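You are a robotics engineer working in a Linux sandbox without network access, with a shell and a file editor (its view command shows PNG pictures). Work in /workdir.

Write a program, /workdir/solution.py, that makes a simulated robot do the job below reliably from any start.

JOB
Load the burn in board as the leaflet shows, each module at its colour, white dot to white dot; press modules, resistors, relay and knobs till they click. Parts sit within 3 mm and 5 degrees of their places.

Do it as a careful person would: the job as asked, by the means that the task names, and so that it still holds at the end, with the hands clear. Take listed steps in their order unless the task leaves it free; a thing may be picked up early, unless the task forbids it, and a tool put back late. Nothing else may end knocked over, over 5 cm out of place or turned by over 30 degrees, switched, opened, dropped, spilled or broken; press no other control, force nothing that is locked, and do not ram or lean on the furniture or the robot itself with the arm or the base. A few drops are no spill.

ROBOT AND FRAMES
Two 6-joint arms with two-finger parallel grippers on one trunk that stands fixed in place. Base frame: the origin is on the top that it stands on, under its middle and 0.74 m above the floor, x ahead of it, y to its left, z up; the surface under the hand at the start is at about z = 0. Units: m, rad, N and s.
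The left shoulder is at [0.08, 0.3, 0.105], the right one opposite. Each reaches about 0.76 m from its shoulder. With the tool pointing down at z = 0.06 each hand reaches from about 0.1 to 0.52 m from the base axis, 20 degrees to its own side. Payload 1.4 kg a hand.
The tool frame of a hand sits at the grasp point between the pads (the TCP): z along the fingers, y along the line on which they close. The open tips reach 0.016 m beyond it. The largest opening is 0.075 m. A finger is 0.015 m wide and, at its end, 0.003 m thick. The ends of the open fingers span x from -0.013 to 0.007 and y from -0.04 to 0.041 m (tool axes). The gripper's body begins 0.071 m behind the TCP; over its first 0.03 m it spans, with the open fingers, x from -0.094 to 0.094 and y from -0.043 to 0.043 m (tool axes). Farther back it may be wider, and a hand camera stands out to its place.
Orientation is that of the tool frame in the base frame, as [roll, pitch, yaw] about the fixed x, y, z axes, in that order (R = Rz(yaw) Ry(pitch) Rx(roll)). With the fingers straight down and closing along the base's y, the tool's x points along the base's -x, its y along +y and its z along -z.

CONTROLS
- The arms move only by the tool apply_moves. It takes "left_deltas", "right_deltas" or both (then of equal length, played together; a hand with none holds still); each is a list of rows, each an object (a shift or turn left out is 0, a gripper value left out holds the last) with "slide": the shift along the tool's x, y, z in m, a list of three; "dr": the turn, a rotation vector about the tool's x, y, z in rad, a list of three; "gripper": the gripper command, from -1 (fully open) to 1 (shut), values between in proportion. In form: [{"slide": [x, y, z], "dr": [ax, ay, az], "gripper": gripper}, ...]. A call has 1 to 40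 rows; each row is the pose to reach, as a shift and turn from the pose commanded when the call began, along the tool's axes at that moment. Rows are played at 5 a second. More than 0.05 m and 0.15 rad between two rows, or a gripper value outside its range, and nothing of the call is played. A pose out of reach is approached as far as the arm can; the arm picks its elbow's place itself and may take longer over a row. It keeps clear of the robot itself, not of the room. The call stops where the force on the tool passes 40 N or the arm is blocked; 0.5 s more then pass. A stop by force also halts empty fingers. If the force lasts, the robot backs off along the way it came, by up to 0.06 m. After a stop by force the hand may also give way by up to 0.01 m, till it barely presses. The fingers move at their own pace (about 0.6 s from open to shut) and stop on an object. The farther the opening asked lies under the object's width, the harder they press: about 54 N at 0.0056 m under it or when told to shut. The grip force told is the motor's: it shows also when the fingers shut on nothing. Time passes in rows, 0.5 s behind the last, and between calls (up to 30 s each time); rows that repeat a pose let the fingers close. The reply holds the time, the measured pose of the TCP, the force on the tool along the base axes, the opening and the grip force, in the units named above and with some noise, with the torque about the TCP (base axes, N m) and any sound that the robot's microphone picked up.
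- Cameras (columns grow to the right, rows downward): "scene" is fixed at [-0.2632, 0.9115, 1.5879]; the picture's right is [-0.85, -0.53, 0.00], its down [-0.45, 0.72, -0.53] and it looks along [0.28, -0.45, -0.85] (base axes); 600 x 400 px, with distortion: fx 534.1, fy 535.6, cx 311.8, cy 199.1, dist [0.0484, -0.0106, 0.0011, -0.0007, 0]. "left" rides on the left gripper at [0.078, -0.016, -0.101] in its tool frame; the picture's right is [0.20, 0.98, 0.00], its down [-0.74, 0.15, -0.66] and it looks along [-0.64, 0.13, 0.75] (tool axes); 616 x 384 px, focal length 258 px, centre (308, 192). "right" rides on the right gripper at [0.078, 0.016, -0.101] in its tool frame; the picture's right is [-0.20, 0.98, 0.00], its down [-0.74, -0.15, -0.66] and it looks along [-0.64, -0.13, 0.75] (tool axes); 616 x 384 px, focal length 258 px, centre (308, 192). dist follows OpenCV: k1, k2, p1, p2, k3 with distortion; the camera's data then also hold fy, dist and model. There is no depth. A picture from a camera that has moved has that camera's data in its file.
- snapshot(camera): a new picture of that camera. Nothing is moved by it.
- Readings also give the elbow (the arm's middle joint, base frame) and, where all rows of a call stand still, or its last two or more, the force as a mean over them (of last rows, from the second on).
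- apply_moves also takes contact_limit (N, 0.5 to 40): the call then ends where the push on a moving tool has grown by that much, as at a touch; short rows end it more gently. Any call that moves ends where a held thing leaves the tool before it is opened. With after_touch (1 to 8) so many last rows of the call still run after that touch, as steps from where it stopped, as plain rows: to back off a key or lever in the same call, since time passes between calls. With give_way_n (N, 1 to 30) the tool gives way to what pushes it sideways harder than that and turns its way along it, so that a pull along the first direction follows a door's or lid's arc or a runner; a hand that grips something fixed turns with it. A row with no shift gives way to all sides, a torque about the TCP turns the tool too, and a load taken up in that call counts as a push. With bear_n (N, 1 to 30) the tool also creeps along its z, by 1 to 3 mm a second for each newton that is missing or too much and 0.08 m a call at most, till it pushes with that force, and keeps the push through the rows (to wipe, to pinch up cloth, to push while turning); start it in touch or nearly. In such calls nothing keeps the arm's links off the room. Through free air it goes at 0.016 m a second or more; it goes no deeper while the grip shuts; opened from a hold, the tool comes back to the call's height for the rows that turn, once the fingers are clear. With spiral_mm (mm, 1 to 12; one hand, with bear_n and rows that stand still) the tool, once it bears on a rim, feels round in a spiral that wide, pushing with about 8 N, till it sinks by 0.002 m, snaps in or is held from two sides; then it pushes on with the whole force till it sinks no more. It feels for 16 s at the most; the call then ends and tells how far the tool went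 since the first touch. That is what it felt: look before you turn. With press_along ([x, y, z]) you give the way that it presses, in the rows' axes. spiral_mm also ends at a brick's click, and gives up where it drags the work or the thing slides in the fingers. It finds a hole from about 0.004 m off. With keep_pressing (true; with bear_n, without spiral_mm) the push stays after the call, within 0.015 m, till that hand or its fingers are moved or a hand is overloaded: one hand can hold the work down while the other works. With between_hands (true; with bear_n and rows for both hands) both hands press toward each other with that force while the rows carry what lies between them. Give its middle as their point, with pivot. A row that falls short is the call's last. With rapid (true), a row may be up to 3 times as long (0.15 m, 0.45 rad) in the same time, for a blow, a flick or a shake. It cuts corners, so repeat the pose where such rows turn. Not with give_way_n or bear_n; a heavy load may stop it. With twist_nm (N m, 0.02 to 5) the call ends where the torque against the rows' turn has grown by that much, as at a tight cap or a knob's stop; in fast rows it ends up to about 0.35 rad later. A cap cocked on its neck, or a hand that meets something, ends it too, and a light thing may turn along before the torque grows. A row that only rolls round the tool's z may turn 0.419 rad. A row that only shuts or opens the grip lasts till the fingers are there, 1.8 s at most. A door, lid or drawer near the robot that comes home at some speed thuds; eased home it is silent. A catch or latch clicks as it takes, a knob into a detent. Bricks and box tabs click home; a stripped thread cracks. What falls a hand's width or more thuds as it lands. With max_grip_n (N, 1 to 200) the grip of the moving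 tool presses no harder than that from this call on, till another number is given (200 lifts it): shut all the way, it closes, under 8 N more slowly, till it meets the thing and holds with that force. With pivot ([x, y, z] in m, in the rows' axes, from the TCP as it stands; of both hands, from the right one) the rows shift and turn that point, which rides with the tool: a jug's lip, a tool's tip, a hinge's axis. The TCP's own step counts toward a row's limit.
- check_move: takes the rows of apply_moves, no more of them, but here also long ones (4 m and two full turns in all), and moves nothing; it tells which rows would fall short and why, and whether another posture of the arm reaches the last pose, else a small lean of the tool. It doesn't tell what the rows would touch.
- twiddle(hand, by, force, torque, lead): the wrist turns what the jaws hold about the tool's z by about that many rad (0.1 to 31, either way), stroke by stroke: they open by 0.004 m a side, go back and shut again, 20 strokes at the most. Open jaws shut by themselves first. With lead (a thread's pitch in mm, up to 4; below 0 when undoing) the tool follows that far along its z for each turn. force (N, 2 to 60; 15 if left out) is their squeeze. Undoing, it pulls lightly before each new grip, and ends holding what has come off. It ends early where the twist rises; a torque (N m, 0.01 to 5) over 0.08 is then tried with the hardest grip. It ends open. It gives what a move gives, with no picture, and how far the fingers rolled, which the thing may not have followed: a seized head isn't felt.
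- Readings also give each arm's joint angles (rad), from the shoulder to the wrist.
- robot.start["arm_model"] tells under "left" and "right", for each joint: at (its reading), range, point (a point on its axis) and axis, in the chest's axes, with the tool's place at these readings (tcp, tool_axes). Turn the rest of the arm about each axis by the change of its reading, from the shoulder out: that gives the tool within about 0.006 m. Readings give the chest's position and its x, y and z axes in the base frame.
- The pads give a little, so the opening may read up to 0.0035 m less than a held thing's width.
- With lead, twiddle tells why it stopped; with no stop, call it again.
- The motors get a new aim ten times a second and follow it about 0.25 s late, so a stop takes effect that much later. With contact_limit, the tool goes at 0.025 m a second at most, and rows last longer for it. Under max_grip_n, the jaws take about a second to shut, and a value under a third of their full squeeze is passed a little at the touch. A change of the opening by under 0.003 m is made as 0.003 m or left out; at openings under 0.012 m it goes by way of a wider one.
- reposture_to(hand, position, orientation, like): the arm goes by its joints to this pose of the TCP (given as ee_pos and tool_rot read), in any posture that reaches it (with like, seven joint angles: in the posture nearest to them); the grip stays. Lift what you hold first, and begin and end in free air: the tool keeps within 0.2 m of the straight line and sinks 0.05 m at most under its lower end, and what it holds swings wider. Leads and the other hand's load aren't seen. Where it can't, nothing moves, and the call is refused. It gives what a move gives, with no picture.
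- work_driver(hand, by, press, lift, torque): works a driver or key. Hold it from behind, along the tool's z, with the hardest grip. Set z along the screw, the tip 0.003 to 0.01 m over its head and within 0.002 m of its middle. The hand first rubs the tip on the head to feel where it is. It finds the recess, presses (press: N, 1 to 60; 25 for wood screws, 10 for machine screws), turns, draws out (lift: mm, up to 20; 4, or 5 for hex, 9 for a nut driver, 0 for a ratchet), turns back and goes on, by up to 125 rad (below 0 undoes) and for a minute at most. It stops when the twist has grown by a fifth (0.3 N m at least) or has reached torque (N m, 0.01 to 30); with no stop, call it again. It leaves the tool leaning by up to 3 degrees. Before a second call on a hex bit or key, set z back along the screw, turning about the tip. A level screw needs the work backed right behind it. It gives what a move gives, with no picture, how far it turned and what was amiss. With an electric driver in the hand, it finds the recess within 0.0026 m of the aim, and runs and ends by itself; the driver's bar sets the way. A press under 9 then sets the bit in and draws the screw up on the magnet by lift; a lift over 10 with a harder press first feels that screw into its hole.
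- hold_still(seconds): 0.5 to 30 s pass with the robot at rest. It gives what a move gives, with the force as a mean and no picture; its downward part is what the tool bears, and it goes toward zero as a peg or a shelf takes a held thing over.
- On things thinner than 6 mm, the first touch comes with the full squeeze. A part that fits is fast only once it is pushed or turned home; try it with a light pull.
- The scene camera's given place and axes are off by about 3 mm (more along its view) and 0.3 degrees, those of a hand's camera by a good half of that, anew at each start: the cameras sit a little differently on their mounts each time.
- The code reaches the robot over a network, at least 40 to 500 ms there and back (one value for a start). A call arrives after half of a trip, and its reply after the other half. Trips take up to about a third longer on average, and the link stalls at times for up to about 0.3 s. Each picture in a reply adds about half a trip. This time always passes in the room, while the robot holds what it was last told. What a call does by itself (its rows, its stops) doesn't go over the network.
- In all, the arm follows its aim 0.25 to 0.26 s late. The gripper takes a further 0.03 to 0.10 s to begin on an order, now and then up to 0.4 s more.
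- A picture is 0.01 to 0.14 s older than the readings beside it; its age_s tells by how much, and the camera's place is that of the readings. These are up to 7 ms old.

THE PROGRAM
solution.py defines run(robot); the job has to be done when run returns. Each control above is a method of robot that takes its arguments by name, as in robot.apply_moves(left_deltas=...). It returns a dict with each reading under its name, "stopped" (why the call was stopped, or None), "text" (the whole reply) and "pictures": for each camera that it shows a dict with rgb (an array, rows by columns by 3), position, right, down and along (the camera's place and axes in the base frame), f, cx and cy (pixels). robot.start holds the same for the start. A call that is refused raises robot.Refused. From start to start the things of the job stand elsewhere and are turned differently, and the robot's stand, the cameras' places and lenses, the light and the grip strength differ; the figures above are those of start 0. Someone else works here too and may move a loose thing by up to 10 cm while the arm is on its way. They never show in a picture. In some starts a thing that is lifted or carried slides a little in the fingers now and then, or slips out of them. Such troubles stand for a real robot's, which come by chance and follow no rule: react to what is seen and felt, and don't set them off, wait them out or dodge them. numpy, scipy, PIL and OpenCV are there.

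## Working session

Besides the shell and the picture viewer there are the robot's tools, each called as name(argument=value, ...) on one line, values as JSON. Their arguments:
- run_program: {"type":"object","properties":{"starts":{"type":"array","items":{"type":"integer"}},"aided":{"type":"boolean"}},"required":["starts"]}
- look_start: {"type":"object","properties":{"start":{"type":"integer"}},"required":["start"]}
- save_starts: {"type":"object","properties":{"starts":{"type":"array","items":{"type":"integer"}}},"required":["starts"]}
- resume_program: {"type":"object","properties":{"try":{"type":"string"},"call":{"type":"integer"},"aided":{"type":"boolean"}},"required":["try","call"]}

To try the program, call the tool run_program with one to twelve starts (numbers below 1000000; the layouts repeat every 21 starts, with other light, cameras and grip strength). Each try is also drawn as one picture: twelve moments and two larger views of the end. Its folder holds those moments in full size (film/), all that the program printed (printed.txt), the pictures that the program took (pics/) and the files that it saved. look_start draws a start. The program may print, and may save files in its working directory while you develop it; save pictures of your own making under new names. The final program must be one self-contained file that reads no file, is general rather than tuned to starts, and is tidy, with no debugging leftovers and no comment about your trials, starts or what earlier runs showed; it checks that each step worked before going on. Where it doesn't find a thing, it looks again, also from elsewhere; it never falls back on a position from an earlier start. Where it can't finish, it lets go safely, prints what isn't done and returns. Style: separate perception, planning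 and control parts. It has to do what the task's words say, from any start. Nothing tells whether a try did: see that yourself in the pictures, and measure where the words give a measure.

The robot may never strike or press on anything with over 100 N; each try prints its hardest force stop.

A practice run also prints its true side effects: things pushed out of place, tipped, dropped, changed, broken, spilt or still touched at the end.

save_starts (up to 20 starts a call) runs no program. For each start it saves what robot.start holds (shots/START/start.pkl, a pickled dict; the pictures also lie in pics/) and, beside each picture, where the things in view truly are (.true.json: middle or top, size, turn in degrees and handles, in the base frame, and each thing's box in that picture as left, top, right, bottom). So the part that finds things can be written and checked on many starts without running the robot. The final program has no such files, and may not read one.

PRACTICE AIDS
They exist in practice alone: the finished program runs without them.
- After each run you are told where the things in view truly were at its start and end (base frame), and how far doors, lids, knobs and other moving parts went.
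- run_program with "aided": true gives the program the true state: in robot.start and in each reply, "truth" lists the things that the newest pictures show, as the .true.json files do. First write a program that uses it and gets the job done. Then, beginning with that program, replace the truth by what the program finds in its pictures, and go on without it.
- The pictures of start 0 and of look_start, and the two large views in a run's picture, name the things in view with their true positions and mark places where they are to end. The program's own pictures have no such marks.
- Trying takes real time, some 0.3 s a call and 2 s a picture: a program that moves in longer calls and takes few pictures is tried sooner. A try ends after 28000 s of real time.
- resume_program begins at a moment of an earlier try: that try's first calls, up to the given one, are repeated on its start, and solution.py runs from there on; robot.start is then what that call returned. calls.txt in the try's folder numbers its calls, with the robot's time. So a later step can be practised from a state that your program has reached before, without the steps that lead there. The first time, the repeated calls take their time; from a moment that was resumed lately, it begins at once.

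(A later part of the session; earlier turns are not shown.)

```bash
cd /workdir; ls -la . src tmp runs shots | head -150
```

```text
.:
total 44
drwxr-xr-x  8 agent agent 4096 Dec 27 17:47 .
drwxr-xr-x 22 root  root  4096 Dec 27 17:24 ..
drwxr-xr-x  2 agent agent 4096 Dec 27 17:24 pics
drwxr-xr-x  7 agent agent 4096 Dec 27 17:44 runs
drwxr-xr-x 22 agent agent 4096 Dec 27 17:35 shots
-rw-r--r--  1 agent agent 5653 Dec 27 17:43 solution.py
drwxr-xr-x  2 agent agent 4096 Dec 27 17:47 src
drwxr-xr-x  3 agent agent 4096 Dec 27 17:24 start0
drwxr-xr-x  2 agent agent 4096 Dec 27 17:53 tmp

runs:
total 28
drwxr-xr-x 7 agent agent 4096 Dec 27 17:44 .
drwxr-xr-x 8 agent agent 4096 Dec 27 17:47 ..
drwxr-xr-x 3 agent agent 4096 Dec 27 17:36 002_start1
drwxr-xr-x 4 agent agent 4096 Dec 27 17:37 003_start0
drwxr-xr-x 5 agent agent 4096 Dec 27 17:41 004_start0
drwxr-xr-x 5 agent agent 4096 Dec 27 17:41 004_start9
drwxr-xr-x 5 agent agent 4096 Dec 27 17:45 005_start9

shots:
total 88
drwxr-xr-x 22 agent agent 4096 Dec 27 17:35 .
drwxr-xr-x  8 agent agent 4096 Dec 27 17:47 ..
drwxr-xr-x  3 agent agent 4096 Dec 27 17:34 0
drwxr-xr-x  3 agent agent 4096 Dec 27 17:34 1
drwxr-xr-x  3 agent agent 4096 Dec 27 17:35 10
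drwxr-xr-x  3 agent agent 4096 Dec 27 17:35 11
drwxr-xr-x  3 agent agent 4096 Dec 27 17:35 12
drwxr-xr-x  3 agent agent 4096 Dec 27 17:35 13
drwxr-xr-x  3 agent agent 4096 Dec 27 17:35 14
drwxr-xr-x  3 agent agent 4096 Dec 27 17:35 15
drwxr-xr-x  3 agent agent 4096 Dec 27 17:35 16
drwxr-xr-x  3 agent agent 4096 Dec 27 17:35 17
drwxr-xr-x  3 agent agent 4096 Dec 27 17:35 18
drwxr-xr-x  3 agent agent 4096 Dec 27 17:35 19
drwxr-xr-x  3 agent agent 4096 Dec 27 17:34 2
drwxr-xr-x  3 agent agent 4096 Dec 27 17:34 3
drwxr-xr-x  3 agent agent 4096 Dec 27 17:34 4
drwxr-xr-x  3 agent agent 4096 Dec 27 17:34 5
drwxr-xr-x  3 agent agent 4096 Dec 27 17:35 6
drwxr-xr-x  3 agent agent 4096 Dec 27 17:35 7
drwxr-xr-x  3 agent agent 4096 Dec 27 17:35 8
drwxr-xr-x  3 agent agent 4096 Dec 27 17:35 9

src:
total 44
drwxr-xr-x 2 agent agent  4096 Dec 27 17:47 .
drwxr-xr-x 8 agent agent  4096 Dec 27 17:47 ..
-rw-r--r-- 1 agent agent  1601 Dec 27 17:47 dev.py
-rw-r--r-- 1 agent agent  1549 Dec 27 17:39 exp1.py
-rw-r--r-- 1 agent agent  1641 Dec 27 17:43 exp2.py
-rw-r--r-- 1 agent agent  4012 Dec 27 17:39 explib.py
-rw-r--r-- 1 agent agent  7846 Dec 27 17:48 p1_geometry.py
-rw-r--r-- 1 agent agent 10318 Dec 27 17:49 p3_vision.py

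tmp:
total 12952
drwxr-xr-x 2 agent agent    4096 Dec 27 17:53 .
drwxr-xr-x 8 agent agent    4096 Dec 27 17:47 ..
-rw-r--r-- 1 agent agent 1995430 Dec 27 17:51 a.png
-rw-r--r-- 1 agent agent    1036 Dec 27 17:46 a.py
-rw-r--r-- 1 agent agent 2107411 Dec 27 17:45 b.png
-rw-r--r-- 1 agent agent     278 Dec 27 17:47 b0.pkl
-rw-r--r-- 1 agent agent   13564 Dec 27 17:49 b1.pkl
-rw-r--r-- 1 agent agent    8780 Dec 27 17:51 b2.pkl
-rw-r--r-- 1 agent agent    8728 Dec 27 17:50 b2a.pkl
-rw-r--r-- 1 agent agent   57821 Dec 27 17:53 b3.pkl
-rw-r--r-- 1 agent agent    5286 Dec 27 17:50 board0.py
-rw-r--r-- 1 agent agent     937 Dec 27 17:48 board1.py
-rw-r--r-- 1 agent agent    2282 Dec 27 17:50 board2.py
-rw-r--r-- 1 agent agent    1578 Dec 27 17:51 board3.py
-rw-r--r-- 1 agent agent     278 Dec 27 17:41 ex.py
-rw-r--r-- 1 agent agent     809 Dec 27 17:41 fr.py
-rw-r--r-- 1 agent agent    2011 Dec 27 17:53 kcal.py
-rw-r--r-- 1 agent agent    1685 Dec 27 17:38 kin0.py
-rw-r--r-- 1 agent agent     925 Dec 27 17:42 kp.py
-rw-r--r-- 1 agent agent     673 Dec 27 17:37 m.py
-rw-r--r-- 1 agent agent     517 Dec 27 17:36 mont.py
-rw-r--r-- 1 agent agent     278 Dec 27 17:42 p4.pkl
-rw-r--r-- 1 agent agent     724 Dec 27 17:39 reach.py
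-rw-r--r-- 1 agent agent 1313168 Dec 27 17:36 s0.png
-rw-r--r-- 1 agent agent 3438647 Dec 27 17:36 scenes0.png
-rw-r--r-- 1 agent agent  781326 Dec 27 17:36 scenes18.png
-rw-r--r-- 1 agent agent 3430008 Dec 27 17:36 scenes9.png
-rw-r--r-- 1 agent agent     752 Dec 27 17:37 st.py
-rw-r--r-- 1 agent agent     829 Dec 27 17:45 z.py
```

```bash
cd /workdir; cat src/p1_geometry.py; cat src/p3_vision.py
```

```text
"""Loads the burn in board as its leaflet shows.

The order is the leaflet's: resistors, relay, back row of modules, front row, heat sinks, knobs.
The file has four parts: geometry and models, perception, planning, control.
"""
import itertools
from dataclasses import dataclass, field

import cv2
import numpy as np
from scipy.optimize import least_squares
from scipy.spatial import ConvexHull
from scipy.spatial.transform import Rotation

MM = 1e-3
DEG = np.pi / 180
HANDS = ("left", "right")
SIDE = {"left": 1, "right": -1}
UP = np.array([0.0, 0.0, 1.0])


# ======================================================================================
# Geometry: rigid poses as 4 x 4 matrices
# ======================================================================================

def pose(rotation=None, position=(0, 0, 0)):
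    T = np.eye(4)
    if rotation is not None:
        T[:3, :3] = rotation
    T[:3, 3] = position
    return T


def shift(x=0.0, y=0.0, z=0.0):
    return pose(None, (x, y, z))


def rot_x(a):
    c, s = np.cos(a), np.sin(a)
    return np.array([[1, 0, 0, 0], [0, c, -s, 0], [0, s, c, 0], [0, 0, 0, 1.0]])


def rot_y(a):
    c, s = np.cos(a), np.sin(a)
    return np.array([[c, 0, s, 0], [0, 1, 0, 0], [-s, 0, c, 0], [0, 0, 0, 1.0]])


def rot_z(a):
    c, s = np.cos(a), np.sin(a)
    return np.array([[c, -s, 0, 0], [s, c, 0, 0], [0, 0, 1, 0], [0, 0, 0, 1.0]])


def inverse(T):
    return pose(T[:3, :3].T, -T[:3, :3].T @ T[:3, 3])


def apply(T, points):
    return np.asarray(points) @ T[:3, :3].T + T[:3, 3]


def from_vector(v):
    """Pose from a shift and a rotation vector."""
    return pose(cv2.Rodrigues(np.asarray(v[3:6], float))[0], v[:3])


def to_vector(T):
    return np.r_[T[:3, 3], Rotation.from_matrix(T[:3, :3]).as_rotvec()]


def between(A, B, share):
    """The pose that lies this share of the way from A to B."""
    return A @ from_vector(to_vector(inverse(A) @ B) * share)


def gap(A, B):
    """Distance and angle between two poses."""
    v = to_vector(inverse(A) @ B)
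    return np.linalg.norm(v[:3]), np.linalg.norm(v[3:])


def unit(v):
    v = np.asarray(v, float)
    return v / np.maximum(np.linalg.norm(v, axis=-1, keepdims=True), 1e-12)


def heading(v):
    return np.arctan2(v[1], v[0])


def levelled(T):
    """The same pose, tipped until its most upright axis is plumb."""
    k = np.argmax(np.abs(T[2, :3]))
    axis = T[:3, k] * np.sign(T[2, k])
    turn = unit(np.cross(axis, UP)) * np.arccos(np.clip(axis[2], -1, 1))
    return pose(cv2.Rodrigues(turn)[0] @ T[:3, :3], T[:3, 3])


class Shape:
    """A thing's convex solids, which hide and block, and its edges, which show in pictures.

    An edge sample holds a point, a tangent, the normals of the two faces that meet there, the way
    out of the marked area, the sign of the step in brightness that way (0 if unknown) and flags.
    """

    PLANES = 10

    def __init__(self, spacing=2 * MM):
        self.spacing = spacing
        self.hulls = []
        self.planes = np.zeros((0, self.PLANES, 4))
        self.edges = np.zeros((0, 18))
        self.patches = {}

    def solid(self, corners):
        corners = np.asarray(corners, float)
        planes = np.unique(ConvexHull(corners).equations.round(6), axis=0)
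        planes = planes[np.arange(self.PLANES) % len(planes)]
        self.hulls.append(corners)
        self.planes = np.concatenate([self.planes, planes[None]])

    def line(self, a, b, n1, n2=None, out=None, step=0, tag=0, smooth=False, count=None):
        a, b = np.asarray(a, float), np.asarray(b, float)
        n2 = n1 if n2 is None else n2
        out = unit(np.add(n1, n2)) if out is None else out
        count = count or max(1, int(np.linalg.norm(b - a) / self.spacing))
        points = a + np.outer((np.arange(count) + 0.5) / count, b - a)
        rest = np.r_[unit(b - a), n1, n2, out, step, tag, smooth]
        self.edges = np.vstack([self.edges, np.hstack([points, np.tile(rest, (count, 1))])])

    def prism(self, outline, z0, z1, tag=0, foot=True, smooth=False, edges=True):
        """An upright prism on a counter-clockwise outline."""
        outline = np.asarray(outline, float)
        coarse = outline[::max(1, len(outline) // 8)]
        self.solid([(x, y, z) for x, y in coarse for z in (z0, z1)])
        if not edges:
            return
        following = np.roll(outline, -1, axis=0)
        normals = unit([(b[1] - a[1], a[0] - b[0], 0) for a, b in zip(outline, following)])
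        for k, (a, b) in enumerate(zip(outline, following)):
            self.line((*a, z1), (*b, z1), normals[k], UP, tag=tag)
            if foot:
                self.line((*a, z0), (*b, z0), normals[k], -UP, tag=tag)
            self.line((*a, z0), (*a, z1), normals[k], normals[k - 1], tag=tag, smooth=smooth)

    def box(self, x0, x1, y0, y1, z0, z1, **options):
        self.prism([(x0, y0), (x1, y0), (x1, y1), (x0, y1)], z0, z1, **options)

    def cylinder(self, x, y, radius, z0, z1, **options):
        self.prism(circle(x, y, radius, 24), z0, z1, smooth=True, **options)

    def mark(self, outline, z, step, tag=0):
        """A flat mark that faces up; step is -1 if it is brighter than what lies around it."""
        outline = np.asarray(outline, float)
        for a, b in zip(outline, np.roll(outline, -1, axis=0)):
            self.line((*a, z), (*b, z), UP, out=unit((b[1] - a[1], a[0] - b[0], 0)), step=step, tag=tag)

    def paint(self, colour, points, normal, area):
        """Notes that these points of a face have a colour; a negative area says that they lack it."""
        points = np.asarray(points, float)
        rows = np.c_[points, np.broadcast_to(normal, points.shape), np.full(len(points), area)]
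        self.patches[colour] = np.vstack([self.patches.get(colour, np.zeros((0, 7))), rows])

    def paint_box(self, colour, low, high, faces="xyz", pitch=3.5 * MM, weight=1.0, spare=None):
        """Paints faces of a box, but not the points for which spare is true."""
        counts = np.maximum(np.round(np.subtract(high, low) / pitch), 1).astype(int)
        steps = np.subtract(high, low) / counts
        ticks = [a + (np.arange(n) + 0.5) * d for a, n, d in zip(low, counts, steps)]
        for axis, sign in itertools.product(range(3), (-1, 1)):
            if "xyz"[axis] in faces or "- +"[sign + 1] + "XYZ"[axis] in faces:
                grid = [[high[k] if sign > 0 else low[k]] if k == axis else ticks[k] for k in range(3)]
                points = np.array(list(itertools.product(*grid)))
                points = points if spare is None else points[~spare(points)]
                self.paint(colour, points, np.eye(3)[axis] * sign, weight * np.prod(np.delete(steps, axis)))


def circle(x, y, radius, count):
    angles = np.arange(count) * 2 * np.pi / count
    radius = radius * 2 / (1 + np.cos(np.pi / count))
    return np.c_[x + radius * np.cos(angles), y + radius * np.sin(angles)]


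def rectangle(x, y, width, depth):
    return np.array([(-1, -1), (1, -1), (1, 1), (-1, 1)]) * (width / 2, depth / 2) + (x, y)


def moved_planes(planes, T):
    normals = planes[..., :3] @ T[:3, :3].T
    return np.concatenate([normals, planes[..., 3:] - normals @ T[:3, 3:]], axis=-1)


def hidden(points, eye, planes, skin=0.3 * MM):
    """Which points a convex solid hides from the eye."""
    result = np.zeros(len(points), bool)
    for solid in planes:
        at_point = points @ solid[:, :3].T + solid[:, 3] + skin
        at_eye = solid[:, :3] @ eye + solid[:, 3] + skin
        near = np.flatnonzero(~(at_point[:, at_eye > 0] > 0).any(1))
        at_point = at_point[near]
        crossing = at_point / (at_point - at_eye + 1e-12)
        enter = np.where(at_point > 0, crossing, 0).max(1, initial=0)
        leave = np.where(at_eye > 0, crossing, 1).min(1, initial=1)
        result[near[enter < leave]] = True
    return result


# ======================================================================================
# Perception
# ======================================================================================

class View:
    """A picture with its camera, its colour maps and the solids of the hand that took it."""

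    def __init__(self, picture, camera=None, hand=None, hand_pose=None):
        self.rgb = cv2.GaussianBlur(picture["rgb"].astype(np.float32), (0, 0), 0.6)
        self.focal = np.array([picture["f"], picture.get("fy", picture["f"])])
        self.centre = np.array([picture["cx"], picture["cy"]]) - 0.5
        self.size = np.array(self.rgb.shape[1::-1])
        self.camera = camera_pose(picture) if camera is None else camera
        self.maps = {}
        self.free = np.pad(np.ones(self.size[::-1] - 2, np.float32), 1)
        self.own_solids = []
        if hand is not None:
            self.own_solids = moved_planes(hand.planes, hand_pose)
            for corners in hand.hulls:
                self.cover(apply(hand_pose, corners))

    def pixels(self, local):
        return local[..., :2] / np.maximum(local[..., 2:], 1e-3) * self.focal + self.centre

    def project(self, points):
        return self.pixels(apply(inverse(self.camera), points))

    def on_plane(self, pixels, height):
        """Where the rays through these pixels meet a level plane."""
        flat = (np.atleast_2d(pixels) - self.centre) / self.focal
        rays = np.c_[flat, np.ones(len(flat))] @ self.camera[:3, :3].T
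        eye = self.camera[:3, 3]
        return eye + rays * ((height - eye[2]) / np.minimum(rays[:, 2], -1e-3))[:, None]

    def open_to(self, local, border=4):
        """Which points, given in the camera's frame, are in the picture and not behind the hand."""
        uv = self.pixels(local)
        inside = (local[:, 2] > 0.02) & (uv > border).all(1) & (uv < self.size - border).all(1)
        inside[inside] = ~hidden(local[inside], np.zeros(3), self.own_solids, -0.8 * MM)
        return inside

    def sees(self, points, border=4):
        return self.open_to(apply(inverse(self.camera), np.atleast_2d(points)), border)

    def evidence(self, colour, blur=1.0):
        """A map that is 1 where the colour shows, -1 where it does not and 0 where nothing is known."""
        if (colour, blur) not in self.maps:
            signed = (2 * COLOUR_MAPS[colour](self) - 1) * self.free
            self.maps[colour, blur] = cv2.GaussianBlur(signed.astype(np.float32), (0, 0), blur)
        return self.maps[colour, blur]

    def cover(self, corners):
        """Leaves out of the colour maps what lies behind a solid, given by its corners in the camera's frame."""
        outline = cv2.convexHull(self.pixels(corners).astype(np.float32)).round().astype(np.int32)
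        cv2.fillConvexPoly(self.free, outline, 0)
        cv2.polylines(self.free, [outline], True, 0, 3)


def camera_pose(picture):
    u, _, v = np.linalg.svd(np.array([picture["right"], picture["down"], picture["along"]], float).T)
    return pose(u @ v, picture["position"])


def sample(image, uv):
    """Bilinear samples of an image at an array of pixel positions."""
    flat = uv.reshape(-1, 2).astype(np.float32)
    padded = np.resize(flat, (len(flat) // 1000 + 1, 1000, 2)) if len(flat) else np.zeros((1, 1, 2), np.float32)
    values = cv2.remap(image, padded, None, cv2.INTER_LINEAR, borderMode=cv2.BORDER_REPLICATE)
    return values.reshape(-1, *image.shape[2:])[:len(flat)].reshape(*uv.shape[:-1], *image.shape[2:])


def ramp(x, low, high):
    return np.clip((x - low) / (high - low), 0, 1)


def visible_edges(view, shape, T, blockers=None):
    """The edge samples that show when the shape stands at T in the camera's frame."""
    edges = shape.edges
    eye = inverse(T)[:3, 3]
    sight = unit(eye - edges[:, :3])
    first, second = (edges[:, 6:9] * sight).sum(1), (edges[:, 9:12] * sight).sum(1)
    shown = np.where(edges[:, 17] > 0, first * second < 0, np.maximum(first, second) > 0.12)
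    edges = edges[shown]
    edges = edges[view.open_to(apply(T, edges[:, :3]))]
    edges = edges[~hidden(edges[:, :3], eye, shape.planes)]
    if blockers is not None and len(blockers):
        edges = edges[~hidden(apply(T, edges[:, :3]), np.zeros(3), blockers, -0.3 * MM)]
    return edges


def edge_normals(view, edges, T):
    """Pixel positions of edge samples and their outward normals in the picture."""
    local = apply(T, edges[:, :3])
    uv = view.pixels(local)
    along = unit(view.pixels(local + edges[:, 3:6] @ T[:3, :3].T * 1e-4) - uv)
    normal = along[:, ::-1] * (1, -1)
    outward = view.pixels(local + edges[:, 12:15] @ T[:3, :3].T * 1e-4) - uv
    return uv, normal * np.where((normal * outward).sum(1) < 0, -1, 1)[:, None]


def measure_edges(view, edges, T, reach):
    """Seeks each edge across its line; gives the pixel found, the normal and the edge's strength."""
    uv, normal = edge_normals(view, edges, T)
    offsets = np.arange(-reach - 1, reach + 1.1, 0.5)
    across = uv[:, None] + normal[:, None] * offsets[:, None]
    aside = (normal[:, ::-1] * (1, -1))[:, None]
    profile = sum(sample(view.rgb, across + aside * k) for k in (-0.9, 0, 0.9)) / 3
    slope = profile[:, 2:] - profile[:, :-2]
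    step = edges[:, 15:16]
    strength = np.where(step == 0, np.linalg.norm(slope, axis=2), np.maximum(slope.sum(2) * step, 0) / 3 ** 0.5)
    before, middle, after = strength[:, :-2], strength[:, 1:-1], strength[:, 2:]
    offsets = offsets[2:-2]
    peaks = (middle >= before) & (middle > after)
    merit = peaks * np.sqrt(middle) * np.exp(-0.5 * (offsets / (0.7 * reach)) ** 2)
    pick = np.arange(len(uv)), merit.argmax(1)
    bend = np.minimum(before[pick] - 2 * middle[pick] + after[pick], -1e-6)
    offset = offsets[pick[1]] + 0.25 * np.clip((before[pick] - after[pick]) / bend, -1, 1)
    return uv + normal * offset[:, None], normal, middle[pick] * peaks[pick]


def edge_jacobian(view, points, normal, T):
    """How far each edge moves across its line for a small move of the shape in its own frame."""
    local = apply(T, points)
    scaled = normal * view.focal / local[:, 2:]
    pull = np.c_[scaled, -(scaled * local[:, :2]).sum(1) / local[:, 2]] @ T[:3, :3]
    return np.hstack([pull, np.cross(points, pull)])


@dataclass
class Fit:
    pose: np.ndarray
    quality: float
    count: int
    information: np.ndarray


def fit_edges(view, shape, T, prior, blockers=None, reaches=(3, 2, 1.5), anchor=None):
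    """Refines a shape's pose in the camera's frame until its edges lie on the picture's.

    prior is the information matrix of the anchor pose, for moves in the shape's own frame.
    """
    anchor = T if anchor is None else anchor
    edges = visible_edges(view, shape, T, blockers)
    if len(edges) < 12:
        return Fit(T, 0.0, 0, np.zeros((6, 6)))
    for reach in reaches:
        found, normal, strength = measure_edges(view, edges, T, reach)
        trust = ramp(strength, 3, 14)
        for _ in range(4):
            miss = ((found - view.pixels(apply(T, edges[:, :3]))) * normal).sum(1)
            weight = trust / (1 + (miss / (0.3 * reach)) ** 2) ** 2 / (0.8 * reach) ** 2
            J = edge_jacobian(view, edges[:, :3], normal, T)
            information = J.T @ (J * weight[:, None])
            pull = J.T @ (weight * miss) - prior @ to_vector(inverse(anchor) @ T)
            T = T @ from_vector(np.linalg.solve(information + prior, pull))
    agree = trust * np.exp(-0.5 * (miss / 0.6) ** 2)
    return Fit(T, float(agree.mean()), int(agree.sum()), information)


def spread(*sigmas):
    """Information matrix of independent errors."""
    return np.diag(1 / np.square(sigmas))


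def colour_score(view, shape, poses, blur=1.0):
    """For each pose in the camera's frame: pixels that agree with the shape's colours, less those that don't."""
    turn, place = poses[:, :3, :3].astype(np.float32), poses[:, None, :3, 3].astype(np.float32)
    score, shown = np.zeros(len(poses)), np.zeros(len(poses))
    for colour, patches in shape.patches.items():
        patches = patches.astype(np.float32)
        local = patches[:, :3] @ turn.transpose(0, 2, 1) + place
        facing = np.maximum(-((patches[:, 3:6] @ turn.transpose(0, 2, 1)) * local).sum(2), 0)
        area = patches[:, 6] * facing * view.focal.prod() / np.maximum(local[..., 2], 0.05) ** 3
        score += (area * sample(view.evidence(colour, blur), view.pixels(local))).sum(1)
        shown += np.abs(area).sum(1)
    return score, shown


def search_pose(view, shape, T, root, rounds=7, count=160, blurs=(2.0, 1.0)):
    """Narrows a cloud of poses round T down to those that match the colours best.

    The columns of root are independent moves, in the shape's frame, of one standard deviation each.
    """
    rng = np.random.default_rng(0)
    size = root.shape[1]
    mean, scatter = np.zeros(size), np.eye(size)
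    for k in range(rounds):
        draws = mean + rng.standard_normal((count, size)) @ np.linalg.cholesky(scatter).T
        draws[0] = mean
        moves = draws @ root.T
        poses = np.tile(np.eye(4), (count, 1, 1))
        poses[:, :3, :3], poses[:, :3, 3] = Rotation.from_rotvec(moves[:, 3:]).as_matrix(), moves[:, :3]
        score, shown = colour_score(view, shape, T @ poses, blurs[k * len(blurs) // rounds])
        score = score - 0.004 * np.median(shown) * np.square(draws).sum(1)
        best = draws[np.argsort(-score)[:count // 8]]
        mean = best.mean(0)
        scatter = 0.85 * np.atleast_2d(np.cov(best.T)) + 0.15 * scatter + 1e-6 * np.eye(size)
    return T @ from_vector(root @ mean)


def adjoint(T):
    """Turns a small move given in T's frame into the same move given in the outer frame."""
    R, (x, y, z) = T[:3, :3], T[:3, 3]
    return np.block([[R, np.array([[0, -z, y], [z, 0, -x], [-y, x, 0]]) @ R], [np.zeros((3, 3)), R]])


def green_map(view):
    r, g, b = cv2.split(view.rgb)
    return ramp((g - np.maximum(r, b)) / (g + 10), 0.02, 0.16)


def bright_map(view):
    return ramp(view.rgb.min(2), 90, 130)


def socket_map(view):
    r, g, b = cv2.split(view.rgb)
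    warm = ramp((r - np.maximum(g, b)) / (r + 10), -0.14, -0.04)
    dark = ramp(cv2.erode(view.rgb.max(2), np.ones((3, 3))), 95, 65)
    return warm * dark


COLOUR_MAPS = {"green": green_map, "socket": socket_map, "bright": bright_map}
```

```bash
cd /workdir; cat src/explib.py; cat src/dev.py; cat tmp/board0.py; cat src/exp2.py
```

```text
import numpy as np, pickle, time
from scipy.spatial.transform import Rotation as Ro
def Rx(a): c,s=np.cos(a),np.sin(a); return np.array([[1,0,0],[0,c,-s],[0,s,c]])
def Ry(a): c,s=np.cos(a),np.sin(a); return np.array([[c,0,s],[0,1,0],[-s,0,c]])
def Rz(a): c,s=np.cos(a),np.sin(a); return np.array([[c,-s,0],[s,c,0],[0,0,1]])
def Rm(rpy): return Rz(rpy[2])@Ry(rpy[1])@Rx(rpy[0])
DOWN=np.diag([-1,1,-1.])
D=np.pi/180
SIDE={'left':1,'right':-1}
L1=0.264;L2=np.hypot(.245,.06);A2=np.arctan2(.06,.245)
LO=np.array([-2.5,-1.53,0.035,-1.535,-1.535,-2.059]);HI=np.array([2.5,2.059,3.054,1.535,1.535,2.059])
def toa(h,q):
    s=SIDE[h]; return np.array([-s*q[0],q[1],q[3],q[4],s*(q[5]-np.pi/2),s*q[6]])
def frames(h,a):
    o=np.array([.06,.3*SIDE[h],.105]);R1=Rz(a[0]);p2=o+R1@[.02,0,0]
    R2=R1@Ry(a[1]);p3=p2+R2@[0,0,L1]
    R3=R2@Ry(a[2]-np.pi/2);p4=p3+R3@[.245,0,.06]
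    R4=R3@Ry(a[3]-np.pi/2);p5=p4+R4@[0,0,-.074]
    R5=R4@Rx(a[4]);R6=R5@Rz(a[5])
    p=p5+R6@[-.044,0,-.1663]
    return R6@DOWN,p,np.array([o,p2,p3,p4,p5,p5]),np.array([[0,0,1],R1[:,1],R1[:,1],R1[:,1],R4[:,0],R5[:,2]])
def fk(h,a): return frames(h,a)[:2]
def jac(h,a):
    R,p,P,A=frames(h,a); return np.vstack([np.cross(A,p-P).T,A.T])
def ik(h,R,p,margin=0.0):
    R6=R@DOWN; w=p-R6@[-.044,0,-.1663]-[.06,.3*SIDE[h],.105]
    a1=np.arctan2(w[1],w[0]); M=Rz(-a1)@R6
    a5=np.arcsin(np.clip(-M[1,2],-1,1));ph=np.arctan2(M[0,2],M[2,2]);a6=np.arctan2(M[1,0],M[1,1])
    r=np.hypot(w[0],w[1])-.02+.074*np.sin(ph);z=w[2]+.074*np.cos(ph)
    c=(r*r+z*z-L1*L1-L2*L2)/(2*L1*L2)
    if abs(c)>1: return None
    e=np.arccos(c);a2=np.arctan2(r,z)-np.arctan2(L2*np.sin(e),L1+L2*c)
    a3=e+A2;a4=ph-a2-a3+np.pi
    a=np.array([a1,a2,a3,a4,a5,a6])
    if (a<LO+margin).any() or (a>HI-margin).any(): return None
    return a
def down(yaw,pitch=0,roll=0):
    "pitch>0: fingers lean away from camera side"
    return Rz(yaw*D)@Ry(-pitch*D)@Rx(roll*D)@DOWN
def meas(h,r):
    R=Rm(r[h+'_tool_rot']);p=np.array(r[h+'_ee_pos'])
    return R,p
class Arm:
    def __init__(s,robot,h,log):
        s.r=robot;s.h=h;s.log=log
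        s.R,s.p=down(0),np.array([.40,.295*SIDE[h],.12])
        s.last=robot.reposture_to(hand=h,position=list(s.p),orientation=list(Ro.from_matrix(s.R).as_euler('xyz')))
        s.a=ik(h,s.R,s.p); s.note('reposture')
    def note(s,kind):
        r=dict(s.last); s.log.append(dict(kind=kind,h=s.h,cmd=s.a.copy(),r=r))
    def play(s,As,grip=None,hold=0,**k):
        rows=[]
        for a in As:
            R,p=fk(s.h,a)
            rows.append({'slide':[float(x) for x in s.R.T@(p-s.p)],'dr':[float(x) for x in Ro.from_matrix(s.R.T@R).as_rotvec()]})
            if grip is not None: rows[-1]['gripper']=grip
        rows+=[rows[-1]]*hold
        s.last=s.r.apply_moves(**{s.h+'_deltas':rows},**k)
        s.a=np.array(As[-1]);s.R,s.p=fk(s.h,s.a);s.note('move')
        odd=[(k,v) for k,v in s.last.items() if 'reach' in k or 'sound' in k or (k=='stopped' and v)]
        if odd: print(s.h,odd)
        return s.last
    def goa(s,a,v=0.04,hold=2,**k):
        R,p=fk(s.h,a)
        n=int(max(np.linalg.norm(p-s.p)/v,np.abs(a-s.a).sum()/0.14*(0.04/v)))+1
        As=[s.a+(a-s.a)*i/n for i in range(1,n+1)]
        while len(As)>30: s.play(As[:30],**k); As=As[30:]
        return s.play(As,hold=hold,**k)
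    def go(s,p,R,v=0.04,hold=2,**k):
        p=np.array(p,float);a=ik(s.h,R,p,0.02)
        if a is None: print('no ik',s.h,p); return None
        w=Ro.from_matrix(s.R.T@R).as_rotvec()
        n=int(max(np.linalg.norm(p-s.p)/v,np.linalg.norm(w)/0.12))+1
        As=[ik(s.h,s.R@Ro.from_rotvec(w*i/n).as_matrix(),s.p+(p-s.p)*i/n,0.005) for i in range(1,n+1)]
        if any(x is None for x in As) or n>36: return s.goa(a,v,hold,**k)
        return s.play(As,hold=hold,**k)
    def snap(s,cam=None,tag=''):
        r=s.r.snapshot(camera=cam or s.h)
        s.log.append(dict(kind='snap',h=s.h,cam=cam or s.h,cmd=s.a.copy(),r=dict(s.last),pic=r['pictures'][cam or s.h],truth=r.get('truth'),tag=tag,keys=list(r.keys())))
        return r
import sys,pickle,cv2,numpy as np,time,glob
sys.path.insert(0,'/workdir/src')
import explib as X
np.set_printoptions(precision=4,suppress=True,linewidth=200)
for _f in sorted(glob.glob('/workdir/src/p[0-9]*.py')): exec(compile(open(_f).read(),_f,'exec'))
def snaps(run): return [e for e in pickle.load(open(f'/workdir/runs/{run}/log.pkl','rb')) if e['kind']=='snap']
def draw(view,items,sc=2,crop=None,gamma=1):
    im=view.rgb[...,::-1] if not hasattr(view,'raw') else view.raw[...,::-1]
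    im=(255*(np.clip(im,0,255)/255.)**(1/gamma)).astype(np.uint8)
    im=cv2.resize(im,None,fx=sc,fy=sc,interpolation=cv2.INTER_CUBIC)
    for it in items:
        shape,T=it[:2];col=it[2] if len(it)>2 else (0,255,255)
        e=visible_edges(view,shape,T,it[3] if len(it)>3 else None)
        for u in view.pixels(apply(T,e[:,:3])):
            cv2.circle(im,tuple(int(x) for x in ((u+.5)*sc-.5)*16),8 if sc<4 else 14,col,-1,cv2.LINE_AA,4)
    if crop is not None:
        x,y,w,h=[int(v*sc) for v in crop];P=int(300*sc);im=np.pad(im,((P,P),(P,P),(0,0)))[max(0,P+y-h):P+y+h,max(0,P+x-w):P+x+w]
    return cv2.rotate(im,cv2.ROTATE_180)
def tile(ims,cols,out):
    ims=list(ims);H=max(i.shape[0] for i in ims);W=max(i.shape[1] for i in ims)
    ims=[np.pad(i,((0,H-i.shape[0]),(0,W-i.shape[1]),(0,0))) for i in ims]
    while len(ims)%cols: ims.append(np.zeros_like(ims[0]))
    cv2.imwrite(out,np.vstack([np.hstack(ims[i:i+cols]) for i in range(0,len(ims),cols)]))
def label(im,t):
    im=np.ascontiguousarray(im);cv2.putText(im,t,(3,14),0,.45,(0,0,0),3);cv2.putText(im,t,(3,14),0,.45,(255,255,255),1);return im
import sys; sys.path.insert(0,'/workdir/src')
from dev import *
# board frame: z=0 at PCB top; units mm at pitch 48
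k=48/44
P0=dict(pitch=48,yb=16*k,yf=-46.4*k,yr=66*k,rx=104*k,ry=68*k,cx=8.3*k,cp=3.9*k,cw=4.2*k,ch=2*k,zf=3,sw=30.5*k,sd=44*k,sh=8,
 dx=-9.6*k,dy=-27*k,dr=3.5*k,px=5.5*k,pw=19*k,pd=8.8*k,hx=110*k,hy=73.4*k,hr=4.5*k,bx=120.5*k,by1=86*k,by0=-82*k,mx=124*k,my1=87.5*k,my0=-84.5*k,mz=-2,mb=-14,
 s1=82.5*k,s0=-78.7*k,sx=115.5*k,st=2.2*k,rw=32*k,rd=16.5*k,rh=8,rcx=9.2*k,qw=26*k,qd=26*k,qh=8,qcx=6.5*k,postx=99*k,hexr=5.3,hexh=22,pinr=2.5,pinh=36,tipr=2,hexa=0)
def build(p,full=True):
    g=type('P',(),{a:b*MM for a,b in p.items()});s=Shape(4*MM);
    cnt=lambda n:None
    def mark(o,z,step,tag):
        s.spacing=1;s.mark(o,z,step,tag)
    def box(x,y,w,d,z0,z1,tag,n=6,foot=True):
        o=rectangle(x,y,w,d);f=np.roll(o,-1,0);N=unit([(b[1]-a[1],a[0]-b[0],0) for a,b in zip(o,f)])
        for k,(a,b) in enumerate(zip(o,f)):
            s.line((*a,z1),(*b,z1),N[k],UP,tag=tag,count=n)
            if foot: s.line((*a,z0),(*b,z0),N[k],-UP,tag=tag,count=n)
    def socket(x,y,w,d,h,tag):
        box(x,y,w,d,0,h,tag);t=2.5*MM
        for b in [(x-w/2,x-w/2+t,y-d/2,y+d/2),(x+w/2-t,x+w/2,y-d/2,y+d/2),(x-w/2,x+w/2,y-d/2,y-d/2+t),(x-w/2,x+w/2,y+d/2-t,y+d/2)]:
            if full: s.box(*b,0,h,edges=False)
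    for i in range(4):
        x=(i-1.5)*g.pitch
        for y in (g.yb,g.yf):
            for j in range(-4,5):
                for sx in (-1,1): mark(rectangle(x+sx*g.cx,y+j*g.cp,g.cw,g.ch),g.zf,-1,1)
            mark(circle(x+g.dx,y+g.dy,g.dr,12),0,-1,2)
            o=rectangle(x+g.px,y+g.dy,g.pw,g.pd)
            for a,b in zip(o,np.roll(o,-1,0)): s.line((*a,0),(*b,0),UP,out=unit((b[1]-a[1],a[0]-b[0],0)),step=-1,tag=3,count=3)
            socket(x,y,g.sw,g.sd,g.sh,4)
        socket(x,g.yr,g.rw,g.rd,g.rh,5)
        for j in (-.5,.5):
            for sx in (-1,1): mark(rectangle(x+sx*g.rcx,g.yr+j*g.cp,g.cw,g.ch),g.zf,-1,6)
    socket(g.rx,g.ry,g.qw,g.qd,g.qh,7)
    for j in range(-2,3):
        for sx in (-1,1): mark(rectangle(g.rx+sx*g.qcx,g.ry+j*g.cp,g.cw,g.ch),g.zf,-1,8)
    for x,y in ((-g.hx,g.hy),(g.hx,-g.hy),(-g.hx,-g.hy)): mark(circle(x,y,g.hr,12),0,-1,9)
    for y in (g.s0,g.s1):
        for sg in (-1,1): s.line((-g.sx,y+sg*g.st/2,0),(g.sx,y+sg*g.st/2,0),UP,out=(0,sg,0),step=-1,tag=10,count=30)
    box(0,(g.by0+g.by1)/2,2*g.bx,g.by1-g.by0,0,0,11,20,False)
    box(0,(g.my0+g.my1)/2,2*g.mx,g.my1-g.my0,g.mb,g.mz,12,20)
    for x in (-g.postx,g.postx):
        for y in (g.yb,g.yf):
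            o=circle(x,y,g.pinr,24);f=np.roll(o,-1,0);N=unit([(b[1]-a[1],a[0]-b[0],0) for a,b in zip(o,f)])
            for k,(a,b) in enumerate(zip(o,f)):
                c=np.array([x,y]);r=g.tipr/g.pinr
                if k%2: s.line((*(c+(a-c)*r),g.pinh),(*(c+(b-c)*r),g.pinh),N[k],UP,tag=15,count=1)
                s.line((*a,g.hexh+.004),(*a,g.pinh-.004),N[k],N[k-1],tag=13,smooth=True,count=4)
            o=circle(0,0,g.hexr*.933,6)@rot_z(g.hexa*100)[:2,:2]+(x,y);f=np.roll(o,-1,0);N=unit([(b[1]-a[1],a[0]-b[0],0) for a,b in zip(o,f)])
            for k,(a,b) in enumerate(zip(o,f)):
                s.line((*a,g.hexh),(*b,g.hexh),N[k],UP,tag=14,count=2)
                s.line((*a,0),(*a,g.hexh),N[k],N[k-1],tag=14,smooth=True,count=4)
            if full: s.cylinder(x,y,g.hexr*.8,0,g.hexh,edges=False);s.cylinder(x,y,g.tipr*.9,g.hexh,g.pinh,edges=False)
    if full:
        pts=np.array([(x,y,0) for x in np.arange(-.1475,.15,.005) for y in np.arange(-.1075,.115,.005)])
        pts=pts+np.random.default_rng(0).uniform(-.002,.002,pts.shape)*[1,1,0]
        ins=lambda x,y,w,d:(abs(pts[:,0]-x)<w/2)&(abs(pts[:,1]-y)<d/2)
        sock=ins(g.rx,g.ry,g.qw,g.qd);mk=sock&False
        for i in range(4):
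            x=(i-1.5)*g.pitch
            sock|=ins(x,g.yb,g.sw,g.sd)|ins(x,g.yf,g.sw,g.sd)|ins(x,g.yr,g.rw,g.rd)
            for y in (g.yb,g.yf): mk|=ins(x+.001,y+g.dy,.031,.01)
        pcb=ins(0,(g.by0+g.by1)/2,2*g.bx,g.by1-g.by0)
        s.paint('green',pts[pcb&~sock&~mk],UP,25e-6);s.paint('socket',pts[sock]+[0,0,.005],UP,25e-6)
    if full: s.box(-g.mx,g.mx,g.my0,g.my1,g.mb,g.mz,edges=False)
    return s
def finger_solids(opening):
    s=Shape()
    for sg in (-1,1):
        y=lambda v: sg*(opening/2+v*MM)
        prof=[(15.5,-5,2,0),(-13.5,-24,6.8,0),(-52,-66,24,0),(-70,-92,25,0)]
        for (z0,x0,t0,_),(z1,x1,t1,_) in zip(prof,prof[1:]):
            s.solid([(x*MM,y(t),z*MM) for z,xb,tt in ((z0,x0,t0),(z1,x1,t1)) for x in (8.3,xb) for t in (0,tt)])
    s.box(-.094,.009,-.075,.075,-.12,-.059,edges=False)
    return s
def mkview(e):
    R,p=X.meas(e['cam'],e['r']);cam=camera_pose(e['pic']);mount=inverse(pose(R,p))@cam
    v=View(e['pic'],hand=finger_solids(e['r'][e['cam']+'_opening']),hand_pose=inverse(mount));v.mount=mount;v.raw=e['pic']['rgb']
    v.own_solids[...,3]-=.0015
    return v
if __name__=='__main__':
    S=snaps('004_start0');v=mkview(S[4]);R,t=pickle.load(open('tmp/p4.pkl','rb'));T=inverse(pose(R,t*k))
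    t0=time.time();B=build(P0);print(len(B.edges),time.time()-t0)
    f=fit_edges(v,B,T,spread(.01,.01,.01,.1,.1,.1));print(f.quality,f.count,time.time()-t0,v.camera@f.pose)
    cv2.imwrite('tmp/a.png',draw(v,[(B,f.pose)],3,(300,170,200,170)))
    pickle.dump(v.camera@f.pose,open('tmp/b0.pkl','wb'))
def look(A,tgt,yaw,pitch,dist,tag,roll=0):
    s=SIDE[A.h];R=down(yaw,pitch,roll)
    p=np.array(tgt)-R@np.array([-.45,.09*s,.89])*dist-R@np.array([.078,-.016*s,-.101])
    a=ik(A.h,R,p,.03)
    if a is None or p[2]<.045: print('skip',tag,yaw,pitch,p);return
    up=p.copy();up[2]=max(p[2],.1)
    if A.p[2]<.09: A.go([A.p[0],A.p[1],.1],A.R,hold=0)
    b=ik(A.h,R,up,.03)
    if b is not None: A.goa(b,hold=0)
    A.goa(a,hold=3);A.snap(tag=tag)
def run(robot):
    log=[]
    arms={h:Arm(robot,h,log) for h in SIDE}
    L,R=arms['left'],arms['right']
    for h,A in arms.items():
        home=A.a.copy()
        A.go([.5,.27*SIDE[h],.36],down(-10*SIDE[h],62))
        for g in (-1,-.5,0,.5,1):
            A.play([A.a],grip=g,hold=5);A.snap(tag='fing')
        A.play([A.a],grip=-1,hold=3)
        A.goa(home)
    # right camera looks at left gripper
    R.go([.33,-.10,.2],down(90,35))
    for yaw in (-130,-85,-40,5,50,85):
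        a=ik('left',down(yaw,0),np.array([.33,.14,.11]),.03)
        if a is None: continue
        L.goa(a);R.snap(tag='side');L.snap(tag='board')
    L.go([.4,.295,.12],down(0));R.go([.3,-.2,.12],down(60))
    for yaw,pitch in ((90,0),(40,0),(-10,0),(-60,0),(120,0)): look(R,[.178,-.068,.011],yaw,pitch,.17,'relay')
    for yaw,pitch in ((90,0),(0,0),(-90,0)): look(R,[.30,-.219,.011],yaw,pitch,.17,'sink')
    for yaw,pitch in ((0,0),(-90,0)): look(R,[.45,-.31,.009],yaw,pitch,.17,'knob')
    for yaw,pitch in ((0,0),(-90,0),(80,0)): look(L,[.345,.387,.006],yaw,pitch,.17,'res')
    for yaw,pitch in ((0,0),(-90,0),(80,0)): look(L,[.312,.337,.009],yaw,pitch,.17,'mod')
    pickle.dump(log,open('log.pkl','wb'))
```

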